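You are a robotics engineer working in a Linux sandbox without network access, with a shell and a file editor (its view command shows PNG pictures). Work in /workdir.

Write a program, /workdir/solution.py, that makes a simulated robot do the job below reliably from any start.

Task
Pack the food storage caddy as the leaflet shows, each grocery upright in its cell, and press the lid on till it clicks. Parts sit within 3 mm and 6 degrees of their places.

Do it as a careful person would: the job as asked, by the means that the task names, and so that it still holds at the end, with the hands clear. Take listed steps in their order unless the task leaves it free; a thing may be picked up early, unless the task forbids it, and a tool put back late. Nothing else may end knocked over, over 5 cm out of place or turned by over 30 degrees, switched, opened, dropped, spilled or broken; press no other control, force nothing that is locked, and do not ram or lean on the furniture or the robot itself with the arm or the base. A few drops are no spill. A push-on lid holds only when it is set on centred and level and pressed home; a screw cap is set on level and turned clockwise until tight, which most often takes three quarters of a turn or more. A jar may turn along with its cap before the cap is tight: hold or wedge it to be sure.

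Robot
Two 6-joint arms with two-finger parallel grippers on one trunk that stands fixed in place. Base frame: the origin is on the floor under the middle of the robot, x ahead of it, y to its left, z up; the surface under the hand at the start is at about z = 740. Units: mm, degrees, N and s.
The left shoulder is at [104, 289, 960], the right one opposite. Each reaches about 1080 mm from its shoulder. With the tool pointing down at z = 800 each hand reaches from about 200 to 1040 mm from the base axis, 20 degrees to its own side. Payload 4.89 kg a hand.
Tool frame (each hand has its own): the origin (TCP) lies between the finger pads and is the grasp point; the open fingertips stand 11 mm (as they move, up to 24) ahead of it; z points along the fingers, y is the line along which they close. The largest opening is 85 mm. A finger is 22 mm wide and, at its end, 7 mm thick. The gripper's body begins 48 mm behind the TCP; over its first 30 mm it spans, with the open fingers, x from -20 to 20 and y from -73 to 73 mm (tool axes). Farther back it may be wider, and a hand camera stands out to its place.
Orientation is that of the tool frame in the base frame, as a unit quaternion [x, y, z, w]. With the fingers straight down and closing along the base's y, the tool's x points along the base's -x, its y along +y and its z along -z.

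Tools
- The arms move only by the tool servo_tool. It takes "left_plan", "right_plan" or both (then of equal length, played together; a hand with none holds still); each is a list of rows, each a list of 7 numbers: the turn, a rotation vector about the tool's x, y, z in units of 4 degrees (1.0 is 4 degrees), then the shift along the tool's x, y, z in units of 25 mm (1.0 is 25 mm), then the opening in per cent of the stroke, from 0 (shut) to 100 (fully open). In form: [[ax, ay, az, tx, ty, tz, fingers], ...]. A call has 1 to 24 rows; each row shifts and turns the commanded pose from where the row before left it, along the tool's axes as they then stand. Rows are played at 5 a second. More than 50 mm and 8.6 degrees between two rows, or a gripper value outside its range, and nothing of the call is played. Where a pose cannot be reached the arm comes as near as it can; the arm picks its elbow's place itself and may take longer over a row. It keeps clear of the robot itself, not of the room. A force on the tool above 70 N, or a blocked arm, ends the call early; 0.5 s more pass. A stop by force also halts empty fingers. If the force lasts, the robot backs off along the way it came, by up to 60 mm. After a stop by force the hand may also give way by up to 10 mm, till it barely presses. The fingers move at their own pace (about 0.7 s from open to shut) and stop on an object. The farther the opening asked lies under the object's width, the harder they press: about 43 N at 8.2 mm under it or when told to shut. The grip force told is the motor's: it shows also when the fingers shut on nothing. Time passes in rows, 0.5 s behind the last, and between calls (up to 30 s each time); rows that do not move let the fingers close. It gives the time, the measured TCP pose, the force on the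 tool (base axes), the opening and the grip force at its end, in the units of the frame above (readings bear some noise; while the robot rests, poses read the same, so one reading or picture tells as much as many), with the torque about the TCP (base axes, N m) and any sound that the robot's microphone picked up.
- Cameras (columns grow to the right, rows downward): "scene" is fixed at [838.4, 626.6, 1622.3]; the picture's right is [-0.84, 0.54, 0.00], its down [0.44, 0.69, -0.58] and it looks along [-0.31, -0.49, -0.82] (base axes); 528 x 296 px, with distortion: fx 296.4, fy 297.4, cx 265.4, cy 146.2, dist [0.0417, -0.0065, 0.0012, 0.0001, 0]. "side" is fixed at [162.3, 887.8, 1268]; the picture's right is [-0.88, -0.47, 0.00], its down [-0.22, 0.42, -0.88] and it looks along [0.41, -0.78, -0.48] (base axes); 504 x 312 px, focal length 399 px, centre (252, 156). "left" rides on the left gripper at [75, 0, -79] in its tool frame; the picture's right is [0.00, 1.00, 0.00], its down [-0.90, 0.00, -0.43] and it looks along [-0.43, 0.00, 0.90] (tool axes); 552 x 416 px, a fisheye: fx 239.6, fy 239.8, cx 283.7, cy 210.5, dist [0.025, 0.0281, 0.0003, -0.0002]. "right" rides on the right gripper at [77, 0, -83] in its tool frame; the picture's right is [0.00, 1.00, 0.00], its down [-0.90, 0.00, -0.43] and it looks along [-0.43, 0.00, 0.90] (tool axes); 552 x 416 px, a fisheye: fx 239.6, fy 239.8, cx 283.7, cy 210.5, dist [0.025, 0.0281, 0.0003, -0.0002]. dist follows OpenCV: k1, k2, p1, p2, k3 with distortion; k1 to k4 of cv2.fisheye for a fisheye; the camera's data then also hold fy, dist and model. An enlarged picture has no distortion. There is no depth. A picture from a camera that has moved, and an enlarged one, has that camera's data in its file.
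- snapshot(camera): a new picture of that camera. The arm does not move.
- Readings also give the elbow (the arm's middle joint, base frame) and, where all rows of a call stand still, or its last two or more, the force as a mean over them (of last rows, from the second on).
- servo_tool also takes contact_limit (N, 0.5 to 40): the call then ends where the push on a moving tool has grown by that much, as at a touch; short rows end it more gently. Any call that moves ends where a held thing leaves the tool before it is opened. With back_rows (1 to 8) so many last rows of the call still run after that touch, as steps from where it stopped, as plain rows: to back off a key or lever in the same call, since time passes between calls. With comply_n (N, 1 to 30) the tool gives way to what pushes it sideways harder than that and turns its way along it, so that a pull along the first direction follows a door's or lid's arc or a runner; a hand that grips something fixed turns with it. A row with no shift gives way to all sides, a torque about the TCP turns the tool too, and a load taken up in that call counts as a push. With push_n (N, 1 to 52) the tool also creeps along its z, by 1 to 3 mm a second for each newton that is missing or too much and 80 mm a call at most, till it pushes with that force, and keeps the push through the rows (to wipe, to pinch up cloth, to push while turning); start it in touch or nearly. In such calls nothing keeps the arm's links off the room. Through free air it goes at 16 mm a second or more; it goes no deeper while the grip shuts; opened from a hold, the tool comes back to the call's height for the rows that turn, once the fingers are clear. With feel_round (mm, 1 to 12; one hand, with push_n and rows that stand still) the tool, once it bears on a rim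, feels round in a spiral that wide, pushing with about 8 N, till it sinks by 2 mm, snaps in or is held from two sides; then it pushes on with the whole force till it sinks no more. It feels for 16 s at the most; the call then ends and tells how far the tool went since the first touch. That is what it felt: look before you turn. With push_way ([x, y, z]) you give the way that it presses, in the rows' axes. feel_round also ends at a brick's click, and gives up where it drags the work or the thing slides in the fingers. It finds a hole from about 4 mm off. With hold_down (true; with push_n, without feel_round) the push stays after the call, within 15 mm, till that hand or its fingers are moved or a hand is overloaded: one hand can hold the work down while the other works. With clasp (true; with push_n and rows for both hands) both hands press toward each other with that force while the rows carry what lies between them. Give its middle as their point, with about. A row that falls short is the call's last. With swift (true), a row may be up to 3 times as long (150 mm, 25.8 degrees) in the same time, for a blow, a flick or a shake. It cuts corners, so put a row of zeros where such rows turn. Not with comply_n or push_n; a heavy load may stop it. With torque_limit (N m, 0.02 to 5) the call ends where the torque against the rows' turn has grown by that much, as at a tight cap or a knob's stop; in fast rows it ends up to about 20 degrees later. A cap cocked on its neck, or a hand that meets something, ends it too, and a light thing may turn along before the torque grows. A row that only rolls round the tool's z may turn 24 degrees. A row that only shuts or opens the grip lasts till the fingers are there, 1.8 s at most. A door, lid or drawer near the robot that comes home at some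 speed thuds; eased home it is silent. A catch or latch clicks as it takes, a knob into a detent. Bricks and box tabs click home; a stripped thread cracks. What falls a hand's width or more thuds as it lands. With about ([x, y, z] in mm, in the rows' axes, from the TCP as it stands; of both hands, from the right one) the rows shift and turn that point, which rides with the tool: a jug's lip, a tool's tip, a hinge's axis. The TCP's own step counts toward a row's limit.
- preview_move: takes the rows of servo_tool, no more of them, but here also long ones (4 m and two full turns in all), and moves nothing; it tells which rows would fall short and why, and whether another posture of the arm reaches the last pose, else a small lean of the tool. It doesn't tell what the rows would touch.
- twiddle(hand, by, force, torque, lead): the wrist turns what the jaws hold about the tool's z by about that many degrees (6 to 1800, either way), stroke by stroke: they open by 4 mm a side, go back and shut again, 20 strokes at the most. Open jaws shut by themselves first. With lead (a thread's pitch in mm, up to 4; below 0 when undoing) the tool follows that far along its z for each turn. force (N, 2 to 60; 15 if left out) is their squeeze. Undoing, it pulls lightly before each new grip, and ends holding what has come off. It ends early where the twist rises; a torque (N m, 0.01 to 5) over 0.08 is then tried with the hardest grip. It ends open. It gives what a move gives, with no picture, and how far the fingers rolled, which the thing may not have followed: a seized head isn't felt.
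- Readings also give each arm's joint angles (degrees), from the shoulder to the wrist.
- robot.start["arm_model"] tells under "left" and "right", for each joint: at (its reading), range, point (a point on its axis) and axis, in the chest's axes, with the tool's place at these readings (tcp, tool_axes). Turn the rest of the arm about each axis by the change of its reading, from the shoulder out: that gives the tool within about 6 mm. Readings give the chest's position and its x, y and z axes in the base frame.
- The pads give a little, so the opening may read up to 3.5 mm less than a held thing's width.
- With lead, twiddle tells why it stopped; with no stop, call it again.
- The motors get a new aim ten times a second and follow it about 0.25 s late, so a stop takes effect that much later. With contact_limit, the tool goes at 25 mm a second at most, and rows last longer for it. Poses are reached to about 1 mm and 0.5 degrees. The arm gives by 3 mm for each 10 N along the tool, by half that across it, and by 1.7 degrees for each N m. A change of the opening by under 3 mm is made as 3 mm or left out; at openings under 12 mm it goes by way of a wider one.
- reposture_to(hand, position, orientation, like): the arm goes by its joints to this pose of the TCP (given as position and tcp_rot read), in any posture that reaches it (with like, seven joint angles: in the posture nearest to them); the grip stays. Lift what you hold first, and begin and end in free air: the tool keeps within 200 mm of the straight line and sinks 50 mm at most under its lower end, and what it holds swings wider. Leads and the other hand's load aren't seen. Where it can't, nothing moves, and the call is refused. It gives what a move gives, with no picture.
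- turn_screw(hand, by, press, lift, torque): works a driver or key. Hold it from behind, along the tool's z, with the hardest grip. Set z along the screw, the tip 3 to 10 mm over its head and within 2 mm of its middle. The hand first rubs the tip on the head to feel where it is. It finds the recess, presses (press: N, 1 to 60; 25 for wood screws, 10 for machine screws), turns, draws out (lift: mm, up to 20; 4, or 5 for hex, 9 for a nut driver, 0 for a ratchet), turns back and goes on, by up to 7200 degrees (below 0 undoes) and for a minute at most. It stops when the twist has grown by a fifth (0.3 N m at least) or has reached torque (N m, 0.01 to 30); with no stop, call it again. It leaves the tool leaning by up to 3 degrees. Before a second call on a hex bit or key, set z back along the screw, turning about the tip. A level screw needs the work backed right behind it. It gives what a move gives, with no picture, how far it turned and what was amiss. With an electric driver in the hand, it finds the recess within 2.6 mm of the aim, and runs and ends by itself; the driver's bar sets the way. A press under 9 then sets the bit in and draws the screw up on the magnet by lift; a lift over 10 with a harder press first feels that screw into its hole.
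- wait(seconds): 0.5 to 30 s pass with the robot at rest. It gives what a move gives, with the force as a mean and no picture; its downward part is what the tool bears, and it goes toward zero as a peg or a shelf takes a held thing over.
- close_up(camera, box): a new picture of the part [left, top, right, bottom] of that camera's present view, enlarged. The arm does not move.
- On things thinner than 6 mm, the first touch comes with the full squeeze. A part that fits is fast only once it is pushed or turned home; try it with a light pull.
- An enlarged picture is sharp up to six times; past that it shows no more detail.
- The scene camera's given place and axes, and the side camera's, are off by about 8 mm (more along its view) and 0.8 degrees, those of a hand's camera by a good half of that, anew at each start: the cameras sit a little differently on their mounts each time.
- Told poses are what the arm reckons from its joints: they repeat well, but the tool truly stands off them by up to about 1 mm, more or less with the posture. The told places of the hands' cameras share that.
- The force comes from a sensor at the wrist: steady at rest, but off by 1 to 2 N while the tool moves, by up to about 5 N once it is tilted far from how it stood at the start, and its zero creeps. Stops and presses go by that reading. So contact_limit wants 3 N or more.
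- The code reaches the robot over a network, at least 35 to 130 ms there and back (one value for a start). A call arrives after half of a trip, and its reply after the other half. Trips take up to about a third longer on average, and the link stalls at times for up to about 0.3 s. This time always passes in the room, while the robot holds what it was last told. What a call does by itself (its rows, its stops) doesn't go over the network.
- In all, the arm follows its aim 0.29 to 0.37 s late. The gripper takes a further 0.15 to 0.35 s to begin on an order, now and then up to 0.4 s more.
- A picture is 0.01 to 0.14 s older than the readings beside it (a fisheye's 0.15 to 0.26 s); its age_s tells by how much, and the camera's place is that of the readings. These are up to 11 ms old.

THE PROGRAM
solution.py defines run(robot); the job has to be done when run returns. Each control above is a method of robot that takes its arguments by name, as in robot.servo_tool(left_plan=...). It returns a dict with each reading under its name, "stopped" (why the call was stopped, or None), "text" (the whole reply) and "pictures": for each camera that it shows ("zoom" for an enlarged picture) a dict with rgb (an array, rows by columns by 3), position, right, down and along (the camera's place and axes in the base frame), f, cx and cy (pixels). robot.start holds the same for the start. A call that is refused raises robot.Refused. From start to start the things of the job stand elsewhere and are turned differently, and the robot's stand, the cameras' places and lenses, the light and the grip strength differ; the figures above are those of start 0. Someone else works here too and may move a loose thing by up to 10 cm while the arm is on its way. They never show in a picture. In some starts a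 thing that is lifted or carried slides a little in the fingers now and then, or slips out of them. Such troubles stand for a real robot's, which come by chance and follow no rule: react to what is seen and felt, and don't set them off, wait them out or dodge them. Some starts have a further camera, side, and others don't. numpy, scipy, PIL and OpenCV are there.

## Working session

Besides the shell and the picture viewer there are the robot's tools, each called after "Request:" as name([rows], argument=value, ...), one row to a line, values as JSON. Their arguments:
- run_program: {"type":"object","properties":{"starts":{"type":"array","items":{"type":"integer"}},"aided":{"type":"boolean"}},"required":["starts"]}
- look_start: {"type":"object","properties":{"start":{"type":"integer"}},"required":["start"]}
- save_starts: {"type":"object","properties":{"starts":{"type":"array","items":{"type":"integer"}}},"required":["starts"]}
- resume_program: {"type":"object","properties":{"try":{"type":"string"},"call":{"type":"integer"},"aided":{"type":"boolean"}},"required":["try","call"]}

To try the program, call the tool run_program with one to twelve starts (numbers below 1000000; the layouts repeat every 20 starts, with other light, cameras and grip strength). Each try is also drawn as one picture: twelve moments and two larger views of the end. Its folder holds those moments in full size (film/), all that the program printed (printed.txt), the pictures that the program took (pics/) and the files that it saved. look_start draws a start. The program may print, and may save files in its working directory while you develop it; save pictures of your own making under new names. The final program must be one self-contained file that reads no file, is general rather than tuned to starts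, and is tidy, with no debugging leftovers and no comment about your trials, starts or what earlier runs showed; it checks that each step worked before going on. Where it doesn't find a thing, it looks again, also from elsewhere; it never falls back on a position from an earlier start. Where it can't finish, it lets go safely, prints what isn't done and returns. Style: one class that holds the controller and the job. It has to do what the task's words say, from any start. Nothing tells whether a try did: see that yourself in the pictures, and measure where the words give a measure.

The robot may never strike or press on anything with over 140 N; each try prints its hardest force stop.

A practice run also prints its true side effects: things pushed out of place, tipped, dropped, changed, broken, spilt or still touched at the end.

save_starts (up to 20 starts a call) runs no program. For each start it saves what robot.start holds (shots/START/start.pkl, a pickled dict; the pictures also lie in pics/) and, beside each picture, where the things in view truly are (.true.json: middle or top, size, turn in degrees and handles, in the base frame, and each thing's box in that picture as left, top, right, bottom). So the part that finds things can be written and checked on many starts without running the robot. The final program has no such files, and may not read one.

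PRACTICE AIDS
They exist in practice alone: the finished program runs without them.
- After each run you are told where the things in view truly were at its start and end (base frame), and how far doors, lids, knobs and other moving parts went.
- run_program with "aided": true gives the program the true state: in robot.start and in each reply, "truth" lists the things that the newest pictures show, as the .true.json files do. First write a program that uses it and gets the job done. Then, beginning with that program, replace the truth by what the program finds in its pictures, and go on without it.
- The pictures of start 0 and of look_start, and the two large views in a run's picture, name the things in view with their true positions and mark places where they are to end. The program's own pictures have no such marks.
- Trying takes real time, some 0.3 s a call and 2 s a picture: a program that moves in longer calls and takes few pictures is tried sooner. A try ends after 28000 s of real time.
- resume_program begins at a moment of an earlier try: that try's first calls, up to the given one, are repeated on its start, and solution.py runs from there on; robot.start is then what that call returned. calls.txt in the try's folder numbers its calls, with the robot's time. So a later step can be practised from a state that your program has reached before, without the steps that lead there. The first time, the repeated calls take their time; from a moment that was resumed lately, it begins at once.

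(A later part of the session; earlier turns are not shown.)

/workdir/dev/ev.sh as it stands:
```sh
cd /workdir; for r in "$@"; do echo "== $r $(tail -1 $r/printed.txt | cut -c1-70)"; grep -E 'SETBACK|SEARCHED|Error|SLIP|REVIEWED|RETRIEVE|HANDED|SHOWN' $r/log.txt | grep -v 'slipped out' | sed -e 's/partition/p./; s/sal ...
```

Request:
run_program(starts=[38,39,40,41,42,43,44,45,46,47,48,49], aided=false)

```text
start 38: the program ran to its end; ended at 622 s after 412 calls; force stops 0; side effects: none; picture: runs/022_start38/film.png
truly, at the start (base frame, mm): storage caddy middle [678.0, 5.0, 770.0], turned 174.0 degrees; long partition middle [805.0, 283.0, 780.0], turned -96.0 degrees; short partition middle [770.0, 287.0, 780.0], turned -96.0 degrees; short partition middle [735.0, 290.0, 780.0], turned -96.0 degrees; tomato paste can middle [508.0, 48.0, 783.0], turned 114.0 degrees; tomato paste can middle [813.0, -272.0, 783.0], turned 55.0 degrees; saltine stack middle [642.0, -139.0, 783.0], turned 134.0 degrees; saltine stack middle [406.0, -11.0, 783.0], turned 168.0 degrees; salsa jar middle [731.0, -130.0, 780.0], turned -71.0 degrees; salsa jar middle [658.0, -335.0, 780.0], turned -132.0 degrees; caddy lid middle [569.0, 245.0, 777.0], turned 139.0 degrees; partition block middle [768.0, 287.0, 748.0], turned -96.0 degrees; hot sauce bottle middle [687.0, 443.0, 799.0], turned -105.0 degrees; medium sauce bottle middle [605.0, 443.0, 799.0], turned -115.0 degrees; mild sauce bottle middle [769.0, 443.0, 799.0], turned -80.0 degrees; price ticket middle [532.0, 447.0, 770.0], turned -90.0 degrees
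truly, at the end (base frame, mm): storage caddy middle [679.0, 6.0, 770.0], turned 174.0 degrees; long partition middle [680.0, 6.0, 779.0], turned 174.0 degrees; short partition middle [713.0, 3.0, 779.0], turned -96.0 degrees; short partition middle [646.0, 10.0, 779.0], turned -96.0 degrees; tomato paste can middle [744.0, -34.0, 787.0], turned 63.0 degrees; tomato paste can middle [750.0, 32.0, 787.0], turned 95.0 degrees; saltine stack middle [675.0, -27.0, 787.0], turned -95.0 degrees; saltine stack middle [682.0, 39.0, 787.0], turned -96.0 degrees; salsa jar middle [610.0, -21.0, 784.0], turned -77.0 degrees; salsa jar middle [614.0, 46.0, 784.0], turned 177.0 degrees; caddy lid middle [679.0, 6.0, 828.0], turned 174.0 degrees; price ticket middle [532.0, 525.0, 770.0], turned -90.0 degrees; price ticket middle [532.0, 603.0, 770.0], turned -90.0 degrees; mild sauce bottle middle [605.0, 525.0, 799.0], turned -55.0 degrees; hot sauce bottle middle [605.0, 607.0, 799.0], turned -45.0 degrees; price ticket middle [532.0, 447.0, 770.0], turned -90.0 degrees
truly, parts that move: yellow mailer left wall top turns from 90 (shut) to 0 (open) degrees: 0 at the start, 0 to 0 on the way, 0 at the end; yellow mailer left inner wall turns from 90 (shut) to 0 (open) degrees: 0 at the start, 0 to 0 on the way, 0 at the end; yellow mailer left outer wall turns from 90 (shut) to 0 (open) degrees: 0 at the start, 0 to 0 on the way, 0 at the end; yellow mailer left back ear turns from 90 (shut) to 0 (open) degrees: 0 at the start, 0 to 0 on the way, 0 at the end; yellow mailer left front ear turns from 90 (shut) to 0 (open) degrees: -0 at the start, -0 to -0 on the way, -0 at the end; yellow mailer left lid wing turns from 90 (shut) to 0 (open) degrees: 0 at the start, 0 to 0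 on the way, 0 at the end
Setback: the saltine stack is not where it was.
Looking for the saltine stack.
The caddy is packed and its lid has clicked.

start 39: the program ran to its end; ended at 675 s after 431 calls; force stops 0; side effects: none; picture: runs/022_start39/film.png
truly, at the start (base frame, mm): storage caddy middle [645.0, 97.0, 770.0], turned -90.0 degrees; long partition middle [818.0, 365.0, 780.0], turned -96.0 degrees; short partition middle [783.0, 368.0, 780.0], turned -96.0 degrees; short partition middle [749.0, 372.0, 780.0], turned -96.0 degrees; tomato paste can middle [490.0, -42.0, 783.0], turned -46.0 degrees; tomato paste can middle [797.0, -258.0, 783.0], turned -60.0 degrees; saltine stack middle [773.0, -66.0, 783.0], turned -28.0 degrees; saltine stack middle [767.0, 113.0, 783.0], turned 172.0 degrees; salsa jar middle [511.0, -172.0, 780.0], turned -18.0 degrees; salsa jar middle [648.0, -177.0, 780.0], turned 80.0 degrees; caddy lid middle [511.0, 350.0, 777.0], turned -137.0 degrees; medium sauce bottle middle [655.0, 543.0, 799.0], turned -115.0 degrees; hot sauce bottle middle [737.0, 543.0, 799.0], turned -105.0 degrees; partition block middle [782.0, 368.0, 748.0], turned -96.0 degrees; price ticket middle [582.0, 547.0, 770.0], turned -90.0 degrees; sardine tin middle [612.0, -335.0, 750.0], turned -2.0 degrees
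truly, at the end (base frame, mm): storage caddy middle [646.0, 98.0, 770.0], turned -90.0 degrees; long partition middle [647.0, 99.0, 779.0], turned 90.0 degrees; short partition middle [647.0, 65.0, 779.0], turned -180.0 degrees; short partition middle [647.0, 132.0, 779.0], turned -180.0 degrees; tomato paste can middle [680.0, 166.0, 787.0], turned -16.0 degrees; tomato paste can middle [613.0, 164.0, 787.0], turned -105.0 degrees; saltine stack middle [679.0, 99.0, 787.0], turned 0.0 degrees; saltine stack middle [613.0, 98.0, 787.0], turned -180.0 degrees; salsa jar middle [680.0, 31.0, 784.0], turned -62.0 degrees; salsa jar middle [614.0, 31.0, 784.0], turned 125.0 degrees; caddy lid middle [646.0, 98.0, 828.0], turned 90.0 degrees; price ticket middle [582.0, 547.0, 770.0], turned -90.0 degrees; price ticket middle [582.0, 625.0, 770.0], turned -90.0 degrees; yellow mailer left outer wall middle [464.0, -505.0, 741.0], turned to 0.0 degrees (shut 90.0, open 0.0); yellow mailer middle [464.0, -640.0, 741.0], turned -90.0 degrees; yellow mailer left front ear middle [372.0, -512.0, 741.0], turned to -0.0 degrees (shut 90.0, open 0.0)
truly, parts that move: yellow mailer left outer wall turns from 90 (shut) to 0 (open) degrees: 0 at the start, 0 to 0 on the way, 0 at the end; yellow mailer left front ear turns from 90 (shut) to 0 (open) degrees: -0 at the start, -0 to -0 on the way, -0 at the end; yellow mailer left wall top turns from 90 (shut) to 0 (open) degrees: 0 at the start, 0 to 0 on the way, 0 at the end; yellow mailer front wall turns from 90 (shut) to 0 (open) degrees: 0 at the start, 0 to 0 on the way, 0 at the end; yellow mailer left lid wing turns from 90 (shut) to 0 (open) degrees: 0 at the start, 0 to 0 on the way, 0 at the end; yellow mailer left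 inner wall turns from 90 (shut) to 0 (open) degrees: 0 at the start, 0 to 0 on the way, 0 at the end; yellow mailer left back ear turns from 90 (shut) to 0 (open) degrees: 0 at the start, 0 to 0 on the way, 0 at the end
Setback: the can does not sit in its place.
Setback: the can does not sit in its place.
The caddy is packed and its lid has clicked.

start 40: the program ran to its end; ended at 964 s after 621 calls; force stops 0; side effects: none; picture: runs/022_start40/film.png
truly, at the start (base frame, mm): storage caddy middle [510.0, 126.0, 770.0], turned -90.0 degrees; long partition middle [741.0, 366.0, 780.0], turned -100.0 degrees; short partition middle [707.0, 372.0, 780.0], turned -100.0 degrees; short partition middle [672.0, 378.0, 780.0], turned -100.0 degrees; tomato paste can middle [374.0, -102.0, 783.0], turned -31.0 degrees; tomato paste can middle [708.0, 162.0, 783.0], turned 86.0 degrees; saltine stack middle [538.0, -113.0, 783.0], turned 111.0 degrees; saltine stack middle [639.0, 64.0, 783.0], turned -75.0 degrees; salsa jar middle [671.0, -156.0, 780.0], turned -50.0 degrees; salsa jar middle [758.0, -187.0, 780.0], turned 96.0 degrees; caddy lid middle [444.0, 375.0, 777.0], turned 79.0 degrees; hot sauce bottle middle [637.0, 543.0, 799.0], turned -105.0 degrees; medium sauce bottle middle [555.0, 543.0, 799.0], turned -115.0 degrees; mild sauce bottle middle [719.0, 543.0, 799.0], turned -80.0 degrees; partition block middle [705.0, 372.0, 748.0], turned -100.0 degrees; medium sauce bottle middle [637.0, 625.0, 799.0], turned -30.0 degrees
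truly, at the end (base frame, mm): storage caddy middle [511.0, 124.0, 770.0], turned -89.0 degrees; long partition middle [512.0, 125.0, 779.0], turned 91.0 degrees; short partition middle [512.0, 91.0, 779.0], turned -179.0 degrees; short partition middle [511.0, 158.0, 779.0], turned -179.0 degrees; tomato paste can middle [479.0, 190.0, 787.0], turned -74.0 degrees; tomato paste can middle [546.0, 193.0, 787.0], turned 75.0 degrees; saltine stack middle [545.0, 123.0, 787.0], turned 91.0 degrees; saltine stack middle [478.0, 124.0, 787.0], turned -89.0 degrees; salsa jar middle [479.0, 57.0, 784.0], turned -4.0 degrees; salsa jar middle [547.0, 58.0, 784.0], turned 52.0 degrees; caddy lid middle [511.0, 124.0, 828.0], turned -89.0 degrees; medium sauce bottle middle [555.0, 543.0, 799.0], turned -115.0 degrees; price ticket middle [482.0, 547.0, 770.0], turned -90.0 degrees; mild sauce bottle middle [555.0, 625.0, 799.0], turned -55.0 degrees; price ticket middle [482.0, 625.0, 770.0], turned -90.0 degrees; hot sauce bottle middle [555.0, 707.0, 799.0], turned -45.0 degrees
truly, parts that move: yellow mailer left back ear turns from 90 (shut) to 0 (open) degrees: 0 at the start, 0 to 0 on the way, 0 at the end; yellow mailer back wall turns from 90 (shut) to 0 (open) degrees: -0 at the start, -0 to -0 on the way, -0 at the end; yellow mailer left outer wall turns from 90 (shut) to 0 (open) degrees: 0 at the start, 0 to 0 on the way, 0 at the end; yellow mailer left lid wing turns from 90 (shut) to 0 (open) degrees: 0 at the start, 0 to 0 on the way, 0 at the end; yellow mailer left inner wall turns from 90 (shut) to 0 (open) degrees: 0 at the start, 0 to 0 on the way, 0 at the end
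Setback: the can does not sit in its place.
Setback: the can is not seen in its place.
Looking for the can.
Setback: the can does not sit well in the fingers.
Looking for the can.
Setback: the can is not seen in its place.
Looking for the can.
Setback: the can does not sit in its place.
The caddy is packed and its lid has clicked.

start 41: the program ran to its end; ended at 550 s after 378 calls; force stops 0; side effects: none; picture: runs/022_start41/film.png
truly, at the start (base frame, mm): storage caddy middle [529.0, 31.0, 770.0], turned -27.0 degrees; long partition middle [775.0, 336.0, 780.0], turned -71.0 degrees; short partition middle [742.0, 325.0, 780.0], turned -71.0 degrees; short partition middle [709.0, 314.0, 780.0], turned -71.0 degrees; tomato paste can middle [782.0, -53.0, 783.0], turned -156.0 degrees; tomato paste can middle [805.0, -177.0, 783.0], turned 112.0 degrees; saltine stack middle [595.0, -171.0, 783.0], turned -94.0 degrees; saltine stack middle [711.0, 91.0, 783.0], turned -174.0 degrees; salsa jar middle [902.0, -237.0, 780.0], turned 114.0 degrees; salsa jar middle [549.0, -250.0, 780.0], turned -13.0 degrees; caddy lid middle [476.0, 326.0, 777.0], turned -27.0 degrees; medium sauce bottle middle [605.0, 493.0, 799.0], turned -115.0 degrees; sardine tin middle [562.0, -385.0, 750.0], turned -2.0 degrees; partition block middle [741.0, 325.0, 748.0], turned -71.0 degrees; hot sauce bottle middle [687.0, 493.0, 799.0], turned -105.0 degrees; price ticket middle [532.0, 497.0, 770.0], turned -90.0 degrees
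truly, at the end (base frame, mm): storage caddy middle [531.0, 32.0, 770.0], turned -27.0 degrees; long partition middle [530.0, 33.0, 779.0], turned -27.0 degrees; short partition middle [560.0, 18.0, 779.0], turned 63.0 degrees; short partition middle [501.0, 48.0, 779.0], turned 63.0 degrees; tomato paste can middle [486.0, 90.0, 787.0], turned 133.0 degrees; tomato paste can middle [458.0, 32.0, 787.0], turned 130.0 degrees; saltine stack middle [546.0, 62.0, 787.0], turned -27.0 degrees; saltine stack middle [515.0, 2.0, 787.0], turned -117.0 degrees; salsa jar middle [605.0, 31.0, 784.0], turned 132.0 degrees; salsa jar middle [575.0, -27.0, 784.0], turned -86.0 degrees; caddy lid middle [531.0, 32.0, 828.0], turned -27.0 degrees; price ticket middle [532.0, 575.0, 770.0], turned -90.0 degrees; price ticket middle [532.0, 497.0, 770.0], turned -90.0 degrees; mild sauce bottle middle [605.0, 575.0, 799.0], turned -55.0 degrees; price ticket middle [532.0, 653.0, 770.0], turned -90.0 degrees; medium sauce bottle middle [605.0, 493.0, 799.0], turned -115.0 degrees
truly, parts that move: yellow mailer left outer wall turns from 90 (shut) to 0 (open) degrees: 0 at the start, 0 to 0 on the way, 0 at the end; yellow mailer left wall top turns from 90 (shut) to 0 (open) degrees: 0 at the start, 0 to 0 on the way, 0 at the end; yellow mailer left back ear turns from 90 (shut) to 0 (open) degrees: 0 at the start, 0 to 0 on the way, 0 at the end; yellow mailer left inner wall turns from 90 (shut) to 0 (open) degrees: 0 at the start, 0 to 0 on the way, 0 at the end; yellow mailer left front ear turns from 90 (shut) to 0 (open) degrees: -0 at the start, -0 to -0 on the way, -0 at the end
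The caddy is packed and its lid has clicked.

start 42: the program ran to its end; ended at 648 s after 410 calls; force stops 0; side effects: none; picture: runs/022_start42/film.png
truly, at the start (base frame, mm): storage caddy middle [576.0, -38.0, 770.0], turned -172.0 degrees; long partition middle [765.0, 233.0, 780.0], turned -95.0 degrees; short partition middle [730.0, 236.0, 780.0], turned -95.0 degrees; short partition middle [695.0, 239.0, 780.0], turned -95.0 degrees; tomato paste can middle [755.0, -15.0, 783.0], turned -28.0 degrees; tomato paste can middle [743.0, -376.0, 783.0], turned -105.0 degrees; saltine stack middle [670.0, -274.0, 783.0], turned -19.0 degrees; saltine stack middle [546.0, -266.0, 783.0], turned 41.0 degrees; salsa jar middle [743.0, -221.0, 780.0], turned 91.0 degrees; salsa jar middle [444.0, -322.0, 780.0], turned 163.0 degrees; caddy lid middle [437.0, 180.0, 777.0], turned 88.0 degrees; partition block middle [728.0, 236.0, 748.0], turned -95.0 degrees; medium sauce bottle middle [605.0, 443.0, 799.0], turned -115.0 degrees; price ticket middle [532.0, 447.0, 770.0], turned -90.0 degrees; hot sauce bottle middle [687.0, 443.0, 799.0], turned -105.0 degrees; sardine tin middle [562.0, -435.0, 750.0], turned -2.0 degrees
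truly, at the end (base frame, mm): storage caddy middle [576.0, -38.0, 770.0], turned -172.0 degrees; long partition middle [577.0, -38.0, 779.0], turned -172.0 degrees; short partition middle [609.0, -34.0, 779.0], turned 98.0 degrees; short partition middle [543.0, -43.0, 779.0], turned 98.0 degrees; tomato paste can middle [647.0, -63.0, 787.0], turned -65.0 degrees; tomato paste can middle [637.0, 4.0, 787.0], turned -51.0 degrees; saltine stack middle [581.0, -71.0, 787.0], turned -82.0 degrees; saltine stack middle [571.0, -5.0, 787.0], turned -82.0 degrees; salsa jar middle [504.0, -15.0, 784.0], turned 54.0 degrees; salsa jar middle [515.0, -82.0, 784.0], turned 31.0 degrees; caddy lid middle [576.0, -38.0, 828.0], turned 8.0 degrees; price ticket middle [532.0, 525.0, 770.0], turned -90.0 degrees; price ticket middle [532.0, 603.0, 770.0], turned -90.0 degrees; mild sauce bottle middle [605.0, 525.0, 799.0], turned -55.0 degrees; hot sauce bottle middle [605.0, 607.0, 799.0], turned -45.0 degrees; price ticket middle [532.0, 447.0, 770.0], turned -90.0 degrees
truly, parts that move: yellow mailer left wall top turns from 90 (shut) to 0 (open) degrees: 0 at the start, 0 to 0 on the way, 0 at the end; yellow mailer left inner wall turns from 90 (shut) to 0 (open) degrees: 0 at the start, 0 to 0 on the way, 0 at the end; yellow mailer left outer wall turns from 90 (shut) to 0 (open) degrees: 0 at the start, 0 to 0 on the way, 0 at the end; yellow mailer left back ear turns from 90 (shut) to 0 (open) degrees: 0 at the start, 0 to 0 on the way, 0 at the end; yellow mailer left front ear turns from 90 (shut) to 0 (open) degrees: -0 at the start, -0 to -0 on the way, -0 at the end; yellow mailer left lid wing turns from 90 (shut) to 0 (open) degrees: 0 at the start,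 0 to 0 on the way, 0 at the end
Setback: the jar does not sit in its place.
The caddy is packed and its lid has clicked.

start 43: the program ran to its end; ended at 543 s after 372 calls; force stops 0; side effects: none; picture: runs/022_start43/film.png
truly, at the start (base frame, mm): storage caddy middle [671.0, 39.0, 770.0], turned -17.0 degrees; long partition middle [796.0, 286.0, 780.0], turned -101.0 degrees; short partition middle [761.0, 293.0, 780.0], turned -101.0 degrees; short partition middle [727.0, 300.0, 780.0], turned -101.0 degrees; tomato paste can middle [621.0, -115.0, 783.0], turned -7.0 degrees; tomato paste can middle [681.0, -315.0, 783.0], turned -29.0 degrees; saltine stack middle [788.0, -327.0, 783.0], turned 165.0 degrees; saltine stack middle [516.0, -177.0, 783.0], turned -167.0 degrees; salsa jar middle [724.0, -133.0, 780.0], turned -73.0 degrees; salsa jar middle [497.0, 18.0, 780.0], turned 49.0 degrees; caddy lid middle [523.0, 304.0, 777.0], turned -31.0 degrees; hot sauce bottle middle [687.0, 493.0, 799.0], turned -105.0 degrees; mild sauce bottle middle [769.0, 493.0, 799.0], turned -80.0 degrees; medium sauce bottle middle [605.0, 493.0, 799.0], turned -115.0 degrees; partition block middle [759.0, 293.0, 748.0], turned -101.0 degrees; medium sauce bottle middle [687.0, 575.0, 799.0], turned -30.0 degrees
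truly, at the end (base frame, mm): storage caddy middle [672.0, 40.0, 770.0], turned -17.0 degrees; long partition middle [671.0, 40.0, 779.0], turned 163.0 degrees; short partition middle [640.0, 50.0, 779.0], turned -107.0 degrees; short partition middle [704.0, 31.0, 779.0], turned -107.0 degrees; tomato paste can middle [618.0, 91.0, 787.0], turned -70.0 degrees; tomato paste can middle [599.0, 28.0, 787.0], turned -2.0 degrees; saltine stack middle [682.0, 71.0, 787.0], turned -107.0 degrees; saltine stack middle [662.0, 8.0, 787.0], turned -107.0 degrees; salsa jar middle [725.0, -12.0, 784.0], turned -135.0 degrees; salsa jar middle [746.0, 51.0, 784.0], turned 77.0 degrees; caddy lid middle [672.0, 40.0, 828.0], turned -17.0 degrees; price ticket middle [532.0, 575.0, 770.0], turned -90.0 degrees; price ticket middle [532.0, 497.0, 770.0], turned -90.0 degrees; mild sauce bottle middle [605.0, 575.0, 799.0], turned -55.0 degrees; price ticket middle [532.0, 653.0, 770.0], turned -90.0 degrees; medium sauce bottle middle [605.0, 493.0, 799.0], turned -115.0 degrees
truly, parts that move: yellow mailer left outer wall turns from 90 (shut) to 0 (open) degrees: 0 at the start, 0 to 0 on the way, 0 at the end; yellow mailer left wall top turns from 90 (shut) to 0 (open) degrees: 0 at the start, 0 to 0 on the way, 0 at the end; yellow mailer left back ear turns from 90 (shut) to 0 (open) degrees: 0 at the start, 0 to 0 on the way, 0 at the end; yellow mailer left inner wall turns from 90 (shut) to 0 (open) degrees: 0 at the start, 0 to 0 on the way, 0 at the end; yellow mailer left front ear turns from 90 (shut) to 0 (open) degrees: -0 at the start, -0 to -0 on the way, -0 at the end; yellow mailer left lid wing turns from 90 (shut) to 0 (open) degrees: 0 at the start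, 0 to 0 on the way, 0 at the end
The caddy is packed and its lid has clicked.

start 44: the program ran to its end; ended at 578 s after 380 calls; force stops 0; side effects: none; picture: runs/022_start44/film.png
truly, at the start (base frame, mm): storage caddy middle [634.0, 131.0, 770.0], turned 4.0 degrees; long partition middle [753.0, 330.0, 780.0], turned -96.0 degrees; short partition middle [718.0, 333.0, 780.0], turned -96.0 degrees; short partition middle [684.0, 337.0, 780.0], turned -96.0 degrees; tomato paste can middle [535.0, -156.0, 783.0], turned 5.0 degrees; tomato paste can middle [317.0, -27.0, 783.0], turned -125.0 degrees; saltine stack middle [532.0, -64.0, 783.0], turned 127.0 degrees; saltine stack middle [443.0, -83.0, 783.0], turned -34.0 degrees; salsa jar middle [668.0, -235.0, 780.0], turned 43.0 degrees; salsa jar middle [625.0, -68.0, 780.0], turned 171.0 degrees; caddy lid middle [459.0, 351.0, 777.0], turned -52.0 degrees; medium sauce bottle middle [555.0, 543.0, 799.0], turned -115.0 degrees; hot sauce bottle middle [637.0, 543.0, 799.0], turned -105.0 degrees; price ticket middle [482.0, 547.0, 770.0], turned -90.0 degrees; partition block middle [717.0, 334.0, 748.0], turned -96.0 degrees; mild sauce bottle middle [719.0, 543.0, 799.0], turned -80.0 degrees
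truly, at the end (base frame, mm): storage caddy middle [636.0, 131.0, 770.0], turned 4.0 degrees; long partition middle [635.0, 131.0, 779.0], turned -176.0 degrees; short partition middle [602.0, 128.0, 779.0], turned 94.0 degrees; short partition middle [669.0, 133.0, 779.0], turned 94.0 degrees; tomato paste can middle [568.0, 159.0, 787.0], turned -36.0 degrees; tomato paste can middle [572.0, 94.0, 787.0], turned -76.0 degrees; saltine stack middle [634.0, 164.0, 787.0], turned 4.0 degrees; saltine stack middle [638.0, 98.0, 787.0], turned -86.0 degrees; salsa jar middle [701.0, 168.0, 784.0], turned 91.0 degrees; salsa jar middle [705.0, 102.0, 784.0], turned 131.0 degrees; caddy lid middle [636.0, 131.0, 828.0], turned 4.0 degrees; medium sauce bottle middle [555.0, 543.0, 799.0], turned -115.0 degrees; price ticket middle [482.0, 547.0, 770.0], turned -90.0 degrees; mild sauce bottle middle [555.0, 625.0, 799.0], turned -55.0 degrees; price ticket middle [482.0, 625.0, 770.0], turned -90.0 degrees; hot sauce bottle middle [555.0, 707.0, 799.0], turned -45.0 degrees
truly, parts that move: yellow mailer left back ear turns from 90 (shut) to 0 (open) degrees: 0 at the start, 0 to 0 on the way, 0 at the end; yellow mailer back wall turns from 90 (shut) to 0 (open) degrees: -0 at the start, -0 to -0 on the way, -0 at the end; yellow mailer left outer wall turns from 90 (shut) to 0 (open) degrees: 0 at the start, 0 to 0 on the way, 0 at the end; yellow mailer left lid wing turns from 90 (shut) to 0 (open) degrees: 0 at the start, 0 to 0 on the way, 0 at the end; yellow mailer left inner wall turns from 90 (shut) to 0 (open) degrees: 0 at the start, 0 to 0 on the way, 0 at the end; yellow mailer left wall top turns from 90 (shut) to 0 (open) degrees: 0 at the start,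 0 to 0 on the way, 0 at the end
The caddy is packed and its lid has clicked.

start 45: the program ran to its end; ended at 611 s after 326 calls; force stops 0; side effects: none; picture: runs/022_start45/film.png
truly, at the start (base frame, mm): storage caddy middle [528.0, -1.0, 770.0], turned 95.0 degrees; long partition middle [738.0, 246.0, 780.0], turned -91.0 degrees; short partition middle [703.0, 246.0, 780.0], turned -91.0 degrees; short partition middle [668.0, 247.0, 780.0], turned -91.0 degrees; tomato paste can middle [742.0, -282.0, 783.0], turned 79.0 degrees; tomato paste can middle [638.0, -202.0, 783.0], turned -156.0 degrees; saltine stack middle [396.0, -294.0, 783.0], turned -87.0 degrees; saltine stack middle [787.0, -155.0, 783.0], turned -50.0 degrees; salsa jar middle [739.0, -23.0, 780.0], turned 23.0 degrees; salsa jar middle [553.0, -310.0, 780.0], turned 82.0 degrees; caddy lid middle [500.0, 262.0, 777.0], turned -71.0 degrees; partition block middle [702.0, 246.0, 748.0], turned -91.0 degrees; medium sauce bottle middle [605.0, 443.0, 799.0], turned -115.0 degrees; hot sauce bottle middle [687.0, 443.0, 799.0], turned -105.0 degrees; price ticket middle [532.0, 447.0, 770.0], turned -90.0 degrees; sardine tin middle [562.0, -435.0, 750.0], turned -2.0 degrees
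truly, at the end (base frame, mm): storage caddy middle [502.0, -68.0, 770.0], turned 94.0 degrees; long partition middle [492.0, -73.0, 745.0], turned 119.0 degrees; short partition middle [707.0, 246.0, 780.0], turned -90.0 degrees; short partition middle [672.0, 247.0, 780.0], turned -90.0 degrees; tomato paste can middle [742.0, -282.0, 783.0], turned 79.0 degrees; tomato paste can middle [638.0, -202.0, 783.0], turned -156.0 degrees; saltine stack middle [396.0, -294.0, 783.0], turned -87.0 degrees; saltine stack middle [787.0, -155.0, 783.0], turned -50.0 degrees; salsa jar middle [739.0, -23.0, 780.0], turned 23.0 degrees; salsa jar middle [553.0, -310.0, 780.0], turned 82.0 degrees; caddy lid middle [500.0, 262.0, 777.0], turned -71.0 degrees; price ticket middle [532.0, 525.0, 770.0], turned -90.0 degrees; price ticket middle [532.0, 603.0, 770.0], turned -90.0 degrees; mild sauce bottle middle [605.0, 525.0, 799.0], turned -55.0 degrees; hot sauce bottle middle [605.0, 607.0, 799.0], turned -45.0 degrees; price ticket middle [532.0, 447.0, 770.0], turned -90.0 degrees
truly, parts that move: yellow mailer left wall top turns from 90 (shut) to 0 (open) degrees: 0 at the start, 0 to 0 on the way, 0 at the end; yellow mailer left inner wall turns from 90 (shut) to 0 (open) degrees: 0 at the start, 0 to 0 on the way, 0 at the end; yellow mailer left outer wall turns from 90 (shut) to 0 (open) degrees: 0 at the start, 0 to 0 on the way, 0 at the end; yellow mailer left back ear turns from 90 (shut) to 0 (open) degrees: 0 at the start, 0 to 0 on the way, 0 at the end; yellow mailer left front ear turns from 90 (shut) to 0 (open) degrees: -0 at the start, -0 to -0 on the way, -0 at the end
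Setback: the long partition slipped out of the fingers.
Looking for the long partition.
Setback: the long partition slipped out of the fingers.
Looking for the long partition.
Setback: the long partition had to be drawn clear.
Looking for the long partition.
Setback: the long partition had to be drawn clear.
Looking for the long partition.
Setback: the long partition had to be drawn clear.
Looking for the long partition.
Setback: the long partition had to be drawn clear.
Looking for the long partition.
Setback: the long partition had to be drawn clear.
Looking for the long partition.
Setback: the long partition had to be drawn clear.
Looking for the long partition.
Setback: the long partition had to be drawn clear.
ile "solution.py", line 1193, in fetch
    self.search(loose[0])
    ~~~~~~~~~~~^^^^^^^^^^
  File "solution.py", line 1424, in search
    if s.nsearch > s.most: raise TimeoutError('too many searches')
                           ^^^^^^^^^^^^^^^^^^^^^^^^^^^^^^^^^^^^^^^
TimeoutError: too many searches

start 46: the program ran to its end; ended at 555 s after 375 calls; force stops 0; side effects: none; picture: runs/022_start46/film.png
truly, at the start (base frame, mm): storage caddy middle [800.0, -71.0, 770.0], turned -99.0 degrees; long partition middle [904.0, 226.0, 780.0], turned -89.0 degrees; short partition middle [869.0, 226.0, 780.0], turned -89.0 degrees; short partition middle [834.0, 225.0, 780.0], turned -89.0 degrees; tomato paste can middle [684.0, 111.0, 783.0], turned -156.0 degrees; tomato paste can middle [922.0, -266.0, 783.0], turned -63.0 degrees; saltine stack middle [597.0, -339.0, 783.0], turned -75.0 degrees; saltine stack middle [626.0, 9.0, 783.0], turned 6.0 degrees; salsa jar middle [692.0, -253.0, 780.0], turned 144.0 degrees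; salsa jar middle [573.0, -180.0, 780.0], turned 75.0 degrees; caddy lid middle [601.0, 270.0, 777.0], turned -168.0 degrees; price ticket middle [632.0, 447.0, 770.0], turned -90.0 degrees; medium sauce bottle middle [705.0, 443.0, 799.0], turned -115.0 degrees; sardine tin middle [662.0, -435.0, 750.0], turned -2.0 degrees; price ticket middle [632.0, 525.0, 770.0], turned -90.0 degrees; hot sauce bottle middle [787.0, 443.0, 799.0], turned -105.0 degrees
truly, at the end (base frame, mm): storage caddy middle [801.0, -71.0, 770.0], turned -99.0 degrees; long partition middle [801.0, -71.0, 779.0], turned -99.0 degrees; short partition middle [806.0, -38.0, 779.0], turned -9.0 degrees; short partition middle [796.0, -104.0, 779.0], turned 171.0 degrees; tomato paste can middle [779.0, -1.0, 787.0], turned 151.0 degrees; tomato paste can middle [845.0, -9.0, 787.0], turned -27.0 degrees; saltine stack middle [834.0, -77.0, 787.0], turned -99.0 degrees; saltine stack middle [768.0, -65.0, 787.0], turned -9.0 degrees; salsa jar middle [757.0, -133.0, 784.0], turned 179.0 degrees; salsa jar middle [824.0, -142.0, 784.0], turned 22.0 degrees; caddy lid middle [801.0, -71.0, 828.0], turned -99.0 degrees; yellow mailer left front ear middle [422.0, -613.0, 741.0], turned to -0.0 degrees (shut 90.0, open 0.0); yellow mailer left wall top middle [514.0, -570.0, 741.0], turned to 0.0 degrees (shut 90.0, open 0.0); yellow mailer left inner wall middle [514.0, -536.0, 741.0], turned to 0.0 degrees (shut 90.0, open 0.0); yellow mailer left outer wall middle [514.0, -605.0, 741.0], turned to 0.0 degrees (shut 90.0, open 0.0); price ticket middle [632.0, 525.0, 770.0], turned -90.0 degrees
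truly, parts that move: yellow mailer left front ear turns from 90 (shut) to 0 (open) degrees: -0 at the start, -0 to -0 on the way, -0 at the end; yellow mailer left wall top turns from 90 (shut) to 0 (open) degrees: 0 at the start, 0 to 0 on the way, 0 at the end; yellow mailer left inner wall turns from 90 (shut) to 0 (open) degrees: 0 at the start, 0 to 0 on the way, 0 at the end; yellow mailer left outer wall turns from 90 (shut) to 0 (open) degrees: 0 at the start, 0 to 0 on the way, 0 at the end; yellow mailer left back ear turns from 90 (shut) to 0 (open) degrees: 0 at the start, 0 to 0 on the way, 0 at the end
The caddy is packed and its lid has clicked.

start 47: the program ran to its end; ended at 746 s after 477 calls; force stops 0; side effects: none; picture: runs/022_start47/film.png
truly, at the start (base frame, mm): storage caddy middle [401.0, -64.0, 770.0], turned -94.0 degrees; long partition middle [728.0, 180.0, 780.0], turned -72.0 degrees; short partition middle [695.0, 170.0, 780.0], turned -72.0 degrees; short partition middle [661.0, 159.0, 780.0], turned -72.0 degrees; tomato paste can middle [696.0, -388.0, 783.0], turned -153.0 degrees; tomato paste can middle [482.0, -362.0, 783.0], turned -73.0 degrees; saltine stack middle [420.0, -249.0, 783.0], turned -7.0 degrees; saltine stack middle [615.0, -127.0, 783.0], turned -108.0 degrees; salsa jar middle [727.0, -133.0, 780.0], turned -165.0 degrees; salsa jar middle [617.0, -24.0, 780.0], turned 50.0 degrees; caddy lid middle [435.0, 209.0, 777.0], turned -98.0 degrees; sardine tin middle [512.0, -485.0, 750.0], turned -2.0 degrees; medium sauce bottle middle [555.0, 393.0, 799.0], turned -115.0 degrees; partition block middle [693.0, 169.0, 748.0], turned -72.0 degrees; hot sauce bottle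 middle [637.0, 393.0, 799.0], turned -105.0 degrees; yellow mailer left lid wing middle [550.0, -674.0, 741.0], turned to 0.0 degrees (shut 90.0, open 0.0)
truly, at the end (base frame, mm): storage caddy middle [402.0, -64.0, 770.0], turned -94.0 degrees; long partition middle [402.0, -63.0, 779.0], turned 86.0 degrees; short partition middle [404.0, -30.0, 779.0], turned -4.0 degrees; short partition middle [401.0, -97.0, 779.0], turned -4.0 degrees; tomato paste can middle [441.0, 0.0, 787.0], turned -111.0 degrees; tomato paste can middle [373.0, 4.0, 787.0], turned -119.0 degrees; saltine stack middle [435.0, -68.0, 787.0], turned -4.0 degrees; saltine stack middle [368.0, -62.0, 787.0], turned -94.0 degrees; salsa jar middle [364.0, -129.0, 784.0], turned -117.0 degrees; salsa jar middle [431.0, -134.0, 784.0], turned 1.0 degrees; caddy lid middle [402.0, -64.0, 828.0], turned -94.0 degrees; hot sauce bottle middle [555.0, 557.0, 799.0], turned -45.0 degrees; price ticket middle [482.0, 553.0, 770.0], turned -90.0 degrees; mild sauce bottle middle [555.0, 475.0, 799.0], turned -55.0 degrees; price ticket middle [482.0, 475.0, 770.0], turned -90.0 degrees; mild sauce bottle middle [637.0, 557.0, 799.0], turned -140.0 degrees
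truly, parts that move: yellow mailer left lid wing turns from 90 (shut) to 0 (open) degrees: 0 at the start, 0 to 0 on the way, 0 at the end; yellow mailer left inner wall turns from 90 (shut) to 0 (open) degrees: 0 at the start, 0 to 0 on the way, 0 at the end; yellow mailer left back ear turns from 90 (shut) to 0 (open) degrees: 0 at the start, 0 to 0 on the way, 0 at the end; yellow mailer left wall top turns from 90 (shut) to 0 (open) degrees: 0 at the start, 0 to 0 on the way, 0 at the end; yellow mailer left outer wall turns from 90 (shut) to 0 (open) degrees: 0 at the start, 0 to 0 on the way, 0 at the end
Setback: the can is not where it was.
Looking for the can.
Setback: the can slipped out of the fingers.
Looking for the can.
Setback: the can slipped out of the fingers.
Looking for the can.
The caddy is packed and its lid has clicked.

start 48: the program ran to its end; ended at 687 s after 440 calls; force stops 0; side effects: none; picture: runs/022_start48/film.png
truly, at the start (base frame, mm): storage caddy middle [616.0, -135.0, 770.0], turned -104.0 degrees; long partition middle [798.0, 154.0, 780.0], turned -97.0 degrees; short partition middle [764.0, 159.0, 780.0], turned -97.0 degrees; short partition middle [729.0, 164.0, 780.0], turned -97.0 degrees; tomato paste can middle [775.0, -207.0, 783.0], turned 159.0 degrees; tomato paste can middle [784.0, -450.0, 783.0], turned -165.0 degrees; saltine stack middle [514.0, -352.0, 783.0], turned 169.0 degrees; saltine stack middle [703.0, -313.0, 783.0], turned 120.0 degrees; salsa jar middle [448.0, -92.0, 780.0], turned 84.0 degrees; salsa jar middle [436.0, -184.0, 780.0], turned 57.0 degrees; caddy lid middle [453.0, 113.0, 777.0], turned -150.0 degrees; medium sauce bottle middle [605.0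, 343.0, 799.0], turned -115.0 degrees; hot sauce bottle middle [687.0, 343.0, 799.0], turned -105.0 degrees; price ticket middle [532.0, 347.0, 770.0], turned -90.0 degrees; partition block middle [762.0, 159.0, 748.0], turned -97.0 degrees; mild sauce bottle middle [769.0, 343.0, 799.0], turned -80.0 degrees
truly, at the end (base frame, mm): storage caddy middle [617.0, -135.0, 770.0], turned -104.0 degrees; long partition middle [617.0, -135.0, 779.0], turned -104.0 degrees; short partition middle [609.0, -167.0, 779.0], turned 166.0 degrees; short partition middle [625.0, -102.0, 779.0], turned 166.0 degrees; tomato paste can middle [667.0, -77.0, 787.0], turned -170.0 degrees; tomato paste can middle [600.0, -62.0, 787.0], turned 137.0 degrees; saltine stack middle [585.0, -127.0, 787.0], turned 166.0 degrees; saltine stack middle [652.0, -144.0, 787.0], turned 76.0 degrees; salsa jar middle [633.0, -207.0, 784.0], turned 24.0 degrees; salsa jar middle [569.0, -192.0, 784.0], turned 58.0 degrees; caddy lid middle [617.0, -135.0, 828.0], turned -104.0 degrees; hot sauce bottle middle [605.0, 507.0, 799.0], turned -45.0 degrees; sardine tin middle [562.0, -535.0, 750.0], turned -2.0 degrees; yellow mailer left inner wall middle [414.0, -636.0, 741.0], turned to 0.0 degrees (shut 90.0, open 0.0); mild sauce bottle middle [605.0, 425.0, 799.0], turned -55.0 degrees; yellow mailer left wall top middle [414.0, -670.0, 741.0], turned to 0.0 degrees (shut 90.0, open 0.0)
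truly, parts that move: yellow mailer left inner wall turns from 90 (shut) to 0 (open) degrees: 0 at the start, 0 to 0 on the way, 0 at the end; yellow mailer left wall top turns from 90 (shut) to 0 (open) degrees: 0 at the start, 0 to 0 on the way, 0 at the end; yellow mailer left outer wall turns from 90 (shut) to 0 (open) degrees: 0 at the start, 0 to 0 on the way, 0 at the end; yellow mailer left back ear turns from 90 (shut) to 0 (open) degrees: 0 at the start, 0 to 0 on the way, 0 at the end; yellow mailer left lid wing turns from 90 (shut) to 0 (open) degrees: 0 at the start, 0 to 0 on the way, 0 at the end
Setback: the long partition slipped out of the fingers.
Looking for the long partition.
Setback: the short partition slipped out of the fingers.
Looking for the short partition.
Setback: the short partition leans.
The caddy is packed and its lid has clicked.

start 49: the program ran to its end; ended at 616 s after 405 calls; force stops 0; side effects: none; picture: runs/022_start49/film.png
truly, at the start (base frame, mm): storage caddy middle [582.0, -8.0, 770.0], turned -99.0 degrees; long partition middle [806.0, 287.0, 780.0], turned -86.0 degrees; short partition middle [771.0, 285.0, 780.0], turned -86.0 degrees; short partition middle [736.0, 282.0, 780.0], turned -86.0 degrees; tomato paste can middle [431.0, 9.0, 783.0], turned 145.0 degrees; tomato paste can middle [772.0, 25.0, 783.0], turned -75.0 degrees; saltine stack middle [582.0, -346.0, 783.0], turned 115.0 degrees; saltine stack middle [534.0, -198.0, 783.0], turned -172.0 degrees; salsa jar middle [688.0, -208.0, 780.0], turned -28.0 degrees; salsa jar middle [802.0, -368.0, 780.0], turned 83.0 degrees; caddy lid middle [497.0, 235.0, 777.0], turned -176.0 degrees; hot sauce bottle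 middle [687.0, 443.0, 799.0], turned -105.0 degrees; partition block middle [769.0, 285.0, 748.0], turned -86.0 degrees; medium sauce bottle middle [605.0, 443.0, 799.0], turned -115.0 degrees; mild sauce bottle middle [769.0, 443.0, 799.0], turned -80.0 degrees; price ticket middle [532.0, 447.0, 770.0], turned -90.0 degrees
truly, at the end (base frame, mm): storage caddy middle [587.0, -9.0, 770.0], turned -99.0 degrees; long partition middle [587.0, -8.0, 779.0], turned 81.0 degrees; short partition middle [582.0, -41.0, 779.0], turned -9.0 degrees; short partition middle [592.0, 25.0, 779.0], turned -9.0 degrees; tomato paste can middle [563.0, 61.0, 787.0], turned 91.0 degrees; tomato paste can middle [631.0, 53.0, 787.0], turned 135.0 degrees; saltine stack middle [620.0, -14.0, 787.0], turned 81.0 degrees; saltine stack middle [553.0, -4.0, 787.0], turned 171.0 degrees; salsa jar middle [543.0, -71.0, 784.0], turned 9.0 degrees; salsa jar middle [609.0, -79.0, 784.0], turned 29.0 degrees; caddy lid middle [587.0, -9.0, 828.0], turned -99.0 degrees; price ticket middle [532.0, 525.0, 770.0], turned -90.0 degrees; price ticket middle [532.0, 603.0, 770.0], turned -90.0 degrees; mild sauce bottle middle [605.0, 525.0, 799.0], turned -55.0 degrees; hot sauce bottle middle [605.0, 607.0, 799.0], turned -45.0 degrees; price ticket middle [532.0, 447.0, 770.0], turned -90.0 degrees
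truly, parts that move: yellow mailer left wall top turns from 90 (shut) to 0 (open) degrees: 0 at the start, 0 to 0 on the way, 0 at the end; yellow mailer left inner wall turns from 90 (shut) to 0 (open) degrees: 0 at the start, 0 to 0 on the way, 0 at the end; yellow mailer left outer wall turns from 90 (shut) to 0 (open) degrees: 0 at the start, 0 to 0 on the way, 0 at the end; yellow mailer left back ear turns from 90 (shut) to 0 (open) degrees: 0 at the start, 0 to 0 on the way, 0 at the end; yellow mailer left front ear turns from 90 (shut) to 0 (open) degrees: -0 at the start, -0 to -0 on the way, -0 at the end; yellow mailer left lid wing turns from 90 (shut) to 0 (open) degrees: 0 at the start, 0 to 0 on the way, 0 at the end
Setback: the can does not sit in its place.
The caddy is packed and its lid has clicked.
```

```bash
cd /workdir && ls runs | tail -13 | tr '\n' ' ' && ls runs/022_start45 && cat runs/022_start39/printed.txt && sh dev/ev.sh runs/022_start45 runs/022_start40 runs/022_start39 | cut -c1-140; grep -n "drawn clear\|plan.cost > 45" dev/main.py
```

```text
021_start37 022_start38 022_start39 022_start40 022_start41 022_start42 022_start43 022_start44 022_start45 022_start46 022_start47 022_start48 022_start49 calls.txt
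film
film.png
fits.pkl
log.txt
pics
printed.txt
solution.py
Setback: the can does not sit in its place.
Setback: the can does not sit in its place.
The caddy is packed and its lid has clicked.
== runs/022_start45 
[63] SEARCHED long p. standing [738. 247. 780.] tilt 0
[76] SHOWN change [ 0.4 0. -0. ] [ 0. -0.2 0. ] sup 0.82 [ 481. -1. 1045.] tilt 0
[105] SEARCHED long p. fallen [520. -4. 745.] tilt 90
[105] RETRIEVE long p. cost 15.9 right tilt 15 roll -2 grip [ 0. -24. 59.] [0. 0.97 0.26] gape 44.0 skew 0 tight 5.6
[113] SETBACK the long p. had to be drawn clear
[143] SEARCHED long p. fallen [524. -24. 745.] tilt 92
[143] RETRIEVE long p. cost 16.0 right tilt 13 roll 0 grip [ 0. -24. 59.] [0. 0.97 0.26] gape 44.0 skew 0 tight 5.8
[149] SETBACK the long p. had to be drawn clear
[178] SEARCHED long p. fallen [525. 17. 745.] tilt 91
[178] RETRIEVE long p. cost 16.0 right tilt 14 roll -2 grip [ 0. -24. 59.] [-0. 0.97 0.26] gape 44.0 skew 0 tight 5.8
[184] SETBACK the long p. had to be drawn clear
[213] SEARCHED long p. fallen [522. -3. 745.] tilt 92
[213] RETRIEVE long p. cost 16.4 right tilt 13 roll 0 grip [ 0. -24. 59.] [0. 0.97 0.26] gape 44.0 skew 0 tight 6.3
[219] SETBACK the long p. had to be drawn clear
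[248] SEARCHED long p. fallen [528. 20. 745.] tilt 91
[248] RETRIEVE long p. cost 14.6 right tilt 0 roll -1 grip [ 0. -22. 64.] [-0. 1. 0.02] gape 44.0 skew 0 tight 5.6
[254] SETBACK the long p. had to be drawn clear
[283] SEARCHED long p. fallen [530. -4. 745.] tilt 91
[283] RETRIEVE long p. cost 15.3 right tilt 0 roll 2 grip [ -0. -22. 64.] [0. 1. 0.02] gape 44.0 skew 0 tight 6.3
[289] SETBACK the long p. had to be drawn clear
[319] SEARCHED long p. fallen [532. -26. 745.] tilt 92
[319] RETRIEVE long p. cost 15.4 right tilt 0 roll 4 grip [ -0. -22. 64.] [0.01 1. 0.03] gape 44.0 skew 0 tight 6.4
[325] SETBACK the long p. had to be drawn clear
 if s.nsearch > s.most: raise TimeoutError('too many searches')
TimeoutError: too many searches
== runs/022_start40 The caddy is packed and its lid has clicked.
[326] SETBACK the can does not sit in its place
[326] RETRIEVE can cost 4.9 left tilt 16 roll -37 grip [-5. 0. 92.] [ 0.26 -0. -0.97] gape 72 skew 0 tight 2.9
[357] SETBACK the can is not seen in its place
[385] SEARCHED can fallen [547. 191. 789.] tilt 6
[385] RETRIEVE can cost 2.3 left tilt 6 roll 48 grip [ 0. 0. 82.] [ 0. -0. -1.] gape 62 skew 0 tight 2.1
[400] SETBACK the can does not sit well in the fingers
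[429] SEARCHED can standing [719. -58. 784.] tilt 1
[476] SETBACK the can is not seen in its place
[504] SEARCHED can fallen [545. 191. 789.] tilt 8
[504] RETRIEVE can cost 4.8 left tilt 10 roll 17 grip [ 5. 0. 82.] [-0.26 -0. -0.97] gape 62 skew 0 tight 4.3
[533] SETBACK the can does not sit in its place
[533] RETRIEVE can cost 2.8 left tilt 0 roll -109 grip [ 0. -0. 92.] [ 0. 0. -1.] gape 62 skew 0 tight 1.6
[591] REVIEWED
== runs/022_start39 The caddy is packed and its lid has clicked.
[255] SETBACK the can does not sit in its place
[256] RETRIEVE can cost 1.2 left tilt 0 roll -124 grip [-0. 0. 82.] [ 0. -0. -1.] gape 62 skew 0 tight 1.5
[284] SETBACK the can does not sit in its place
[285] RETRIEVE can cost 1.4 left tilt 0 roll -109 grip [ 0. -0. 82.] [ 0. 0. -1.] gape 62 skew 0 tight 1.6
[401] REVIEWED
1137:        raise RuntimeError(f"the {thing.name} had to be drawn clear")
1141:        if plan.cost > 45:
```

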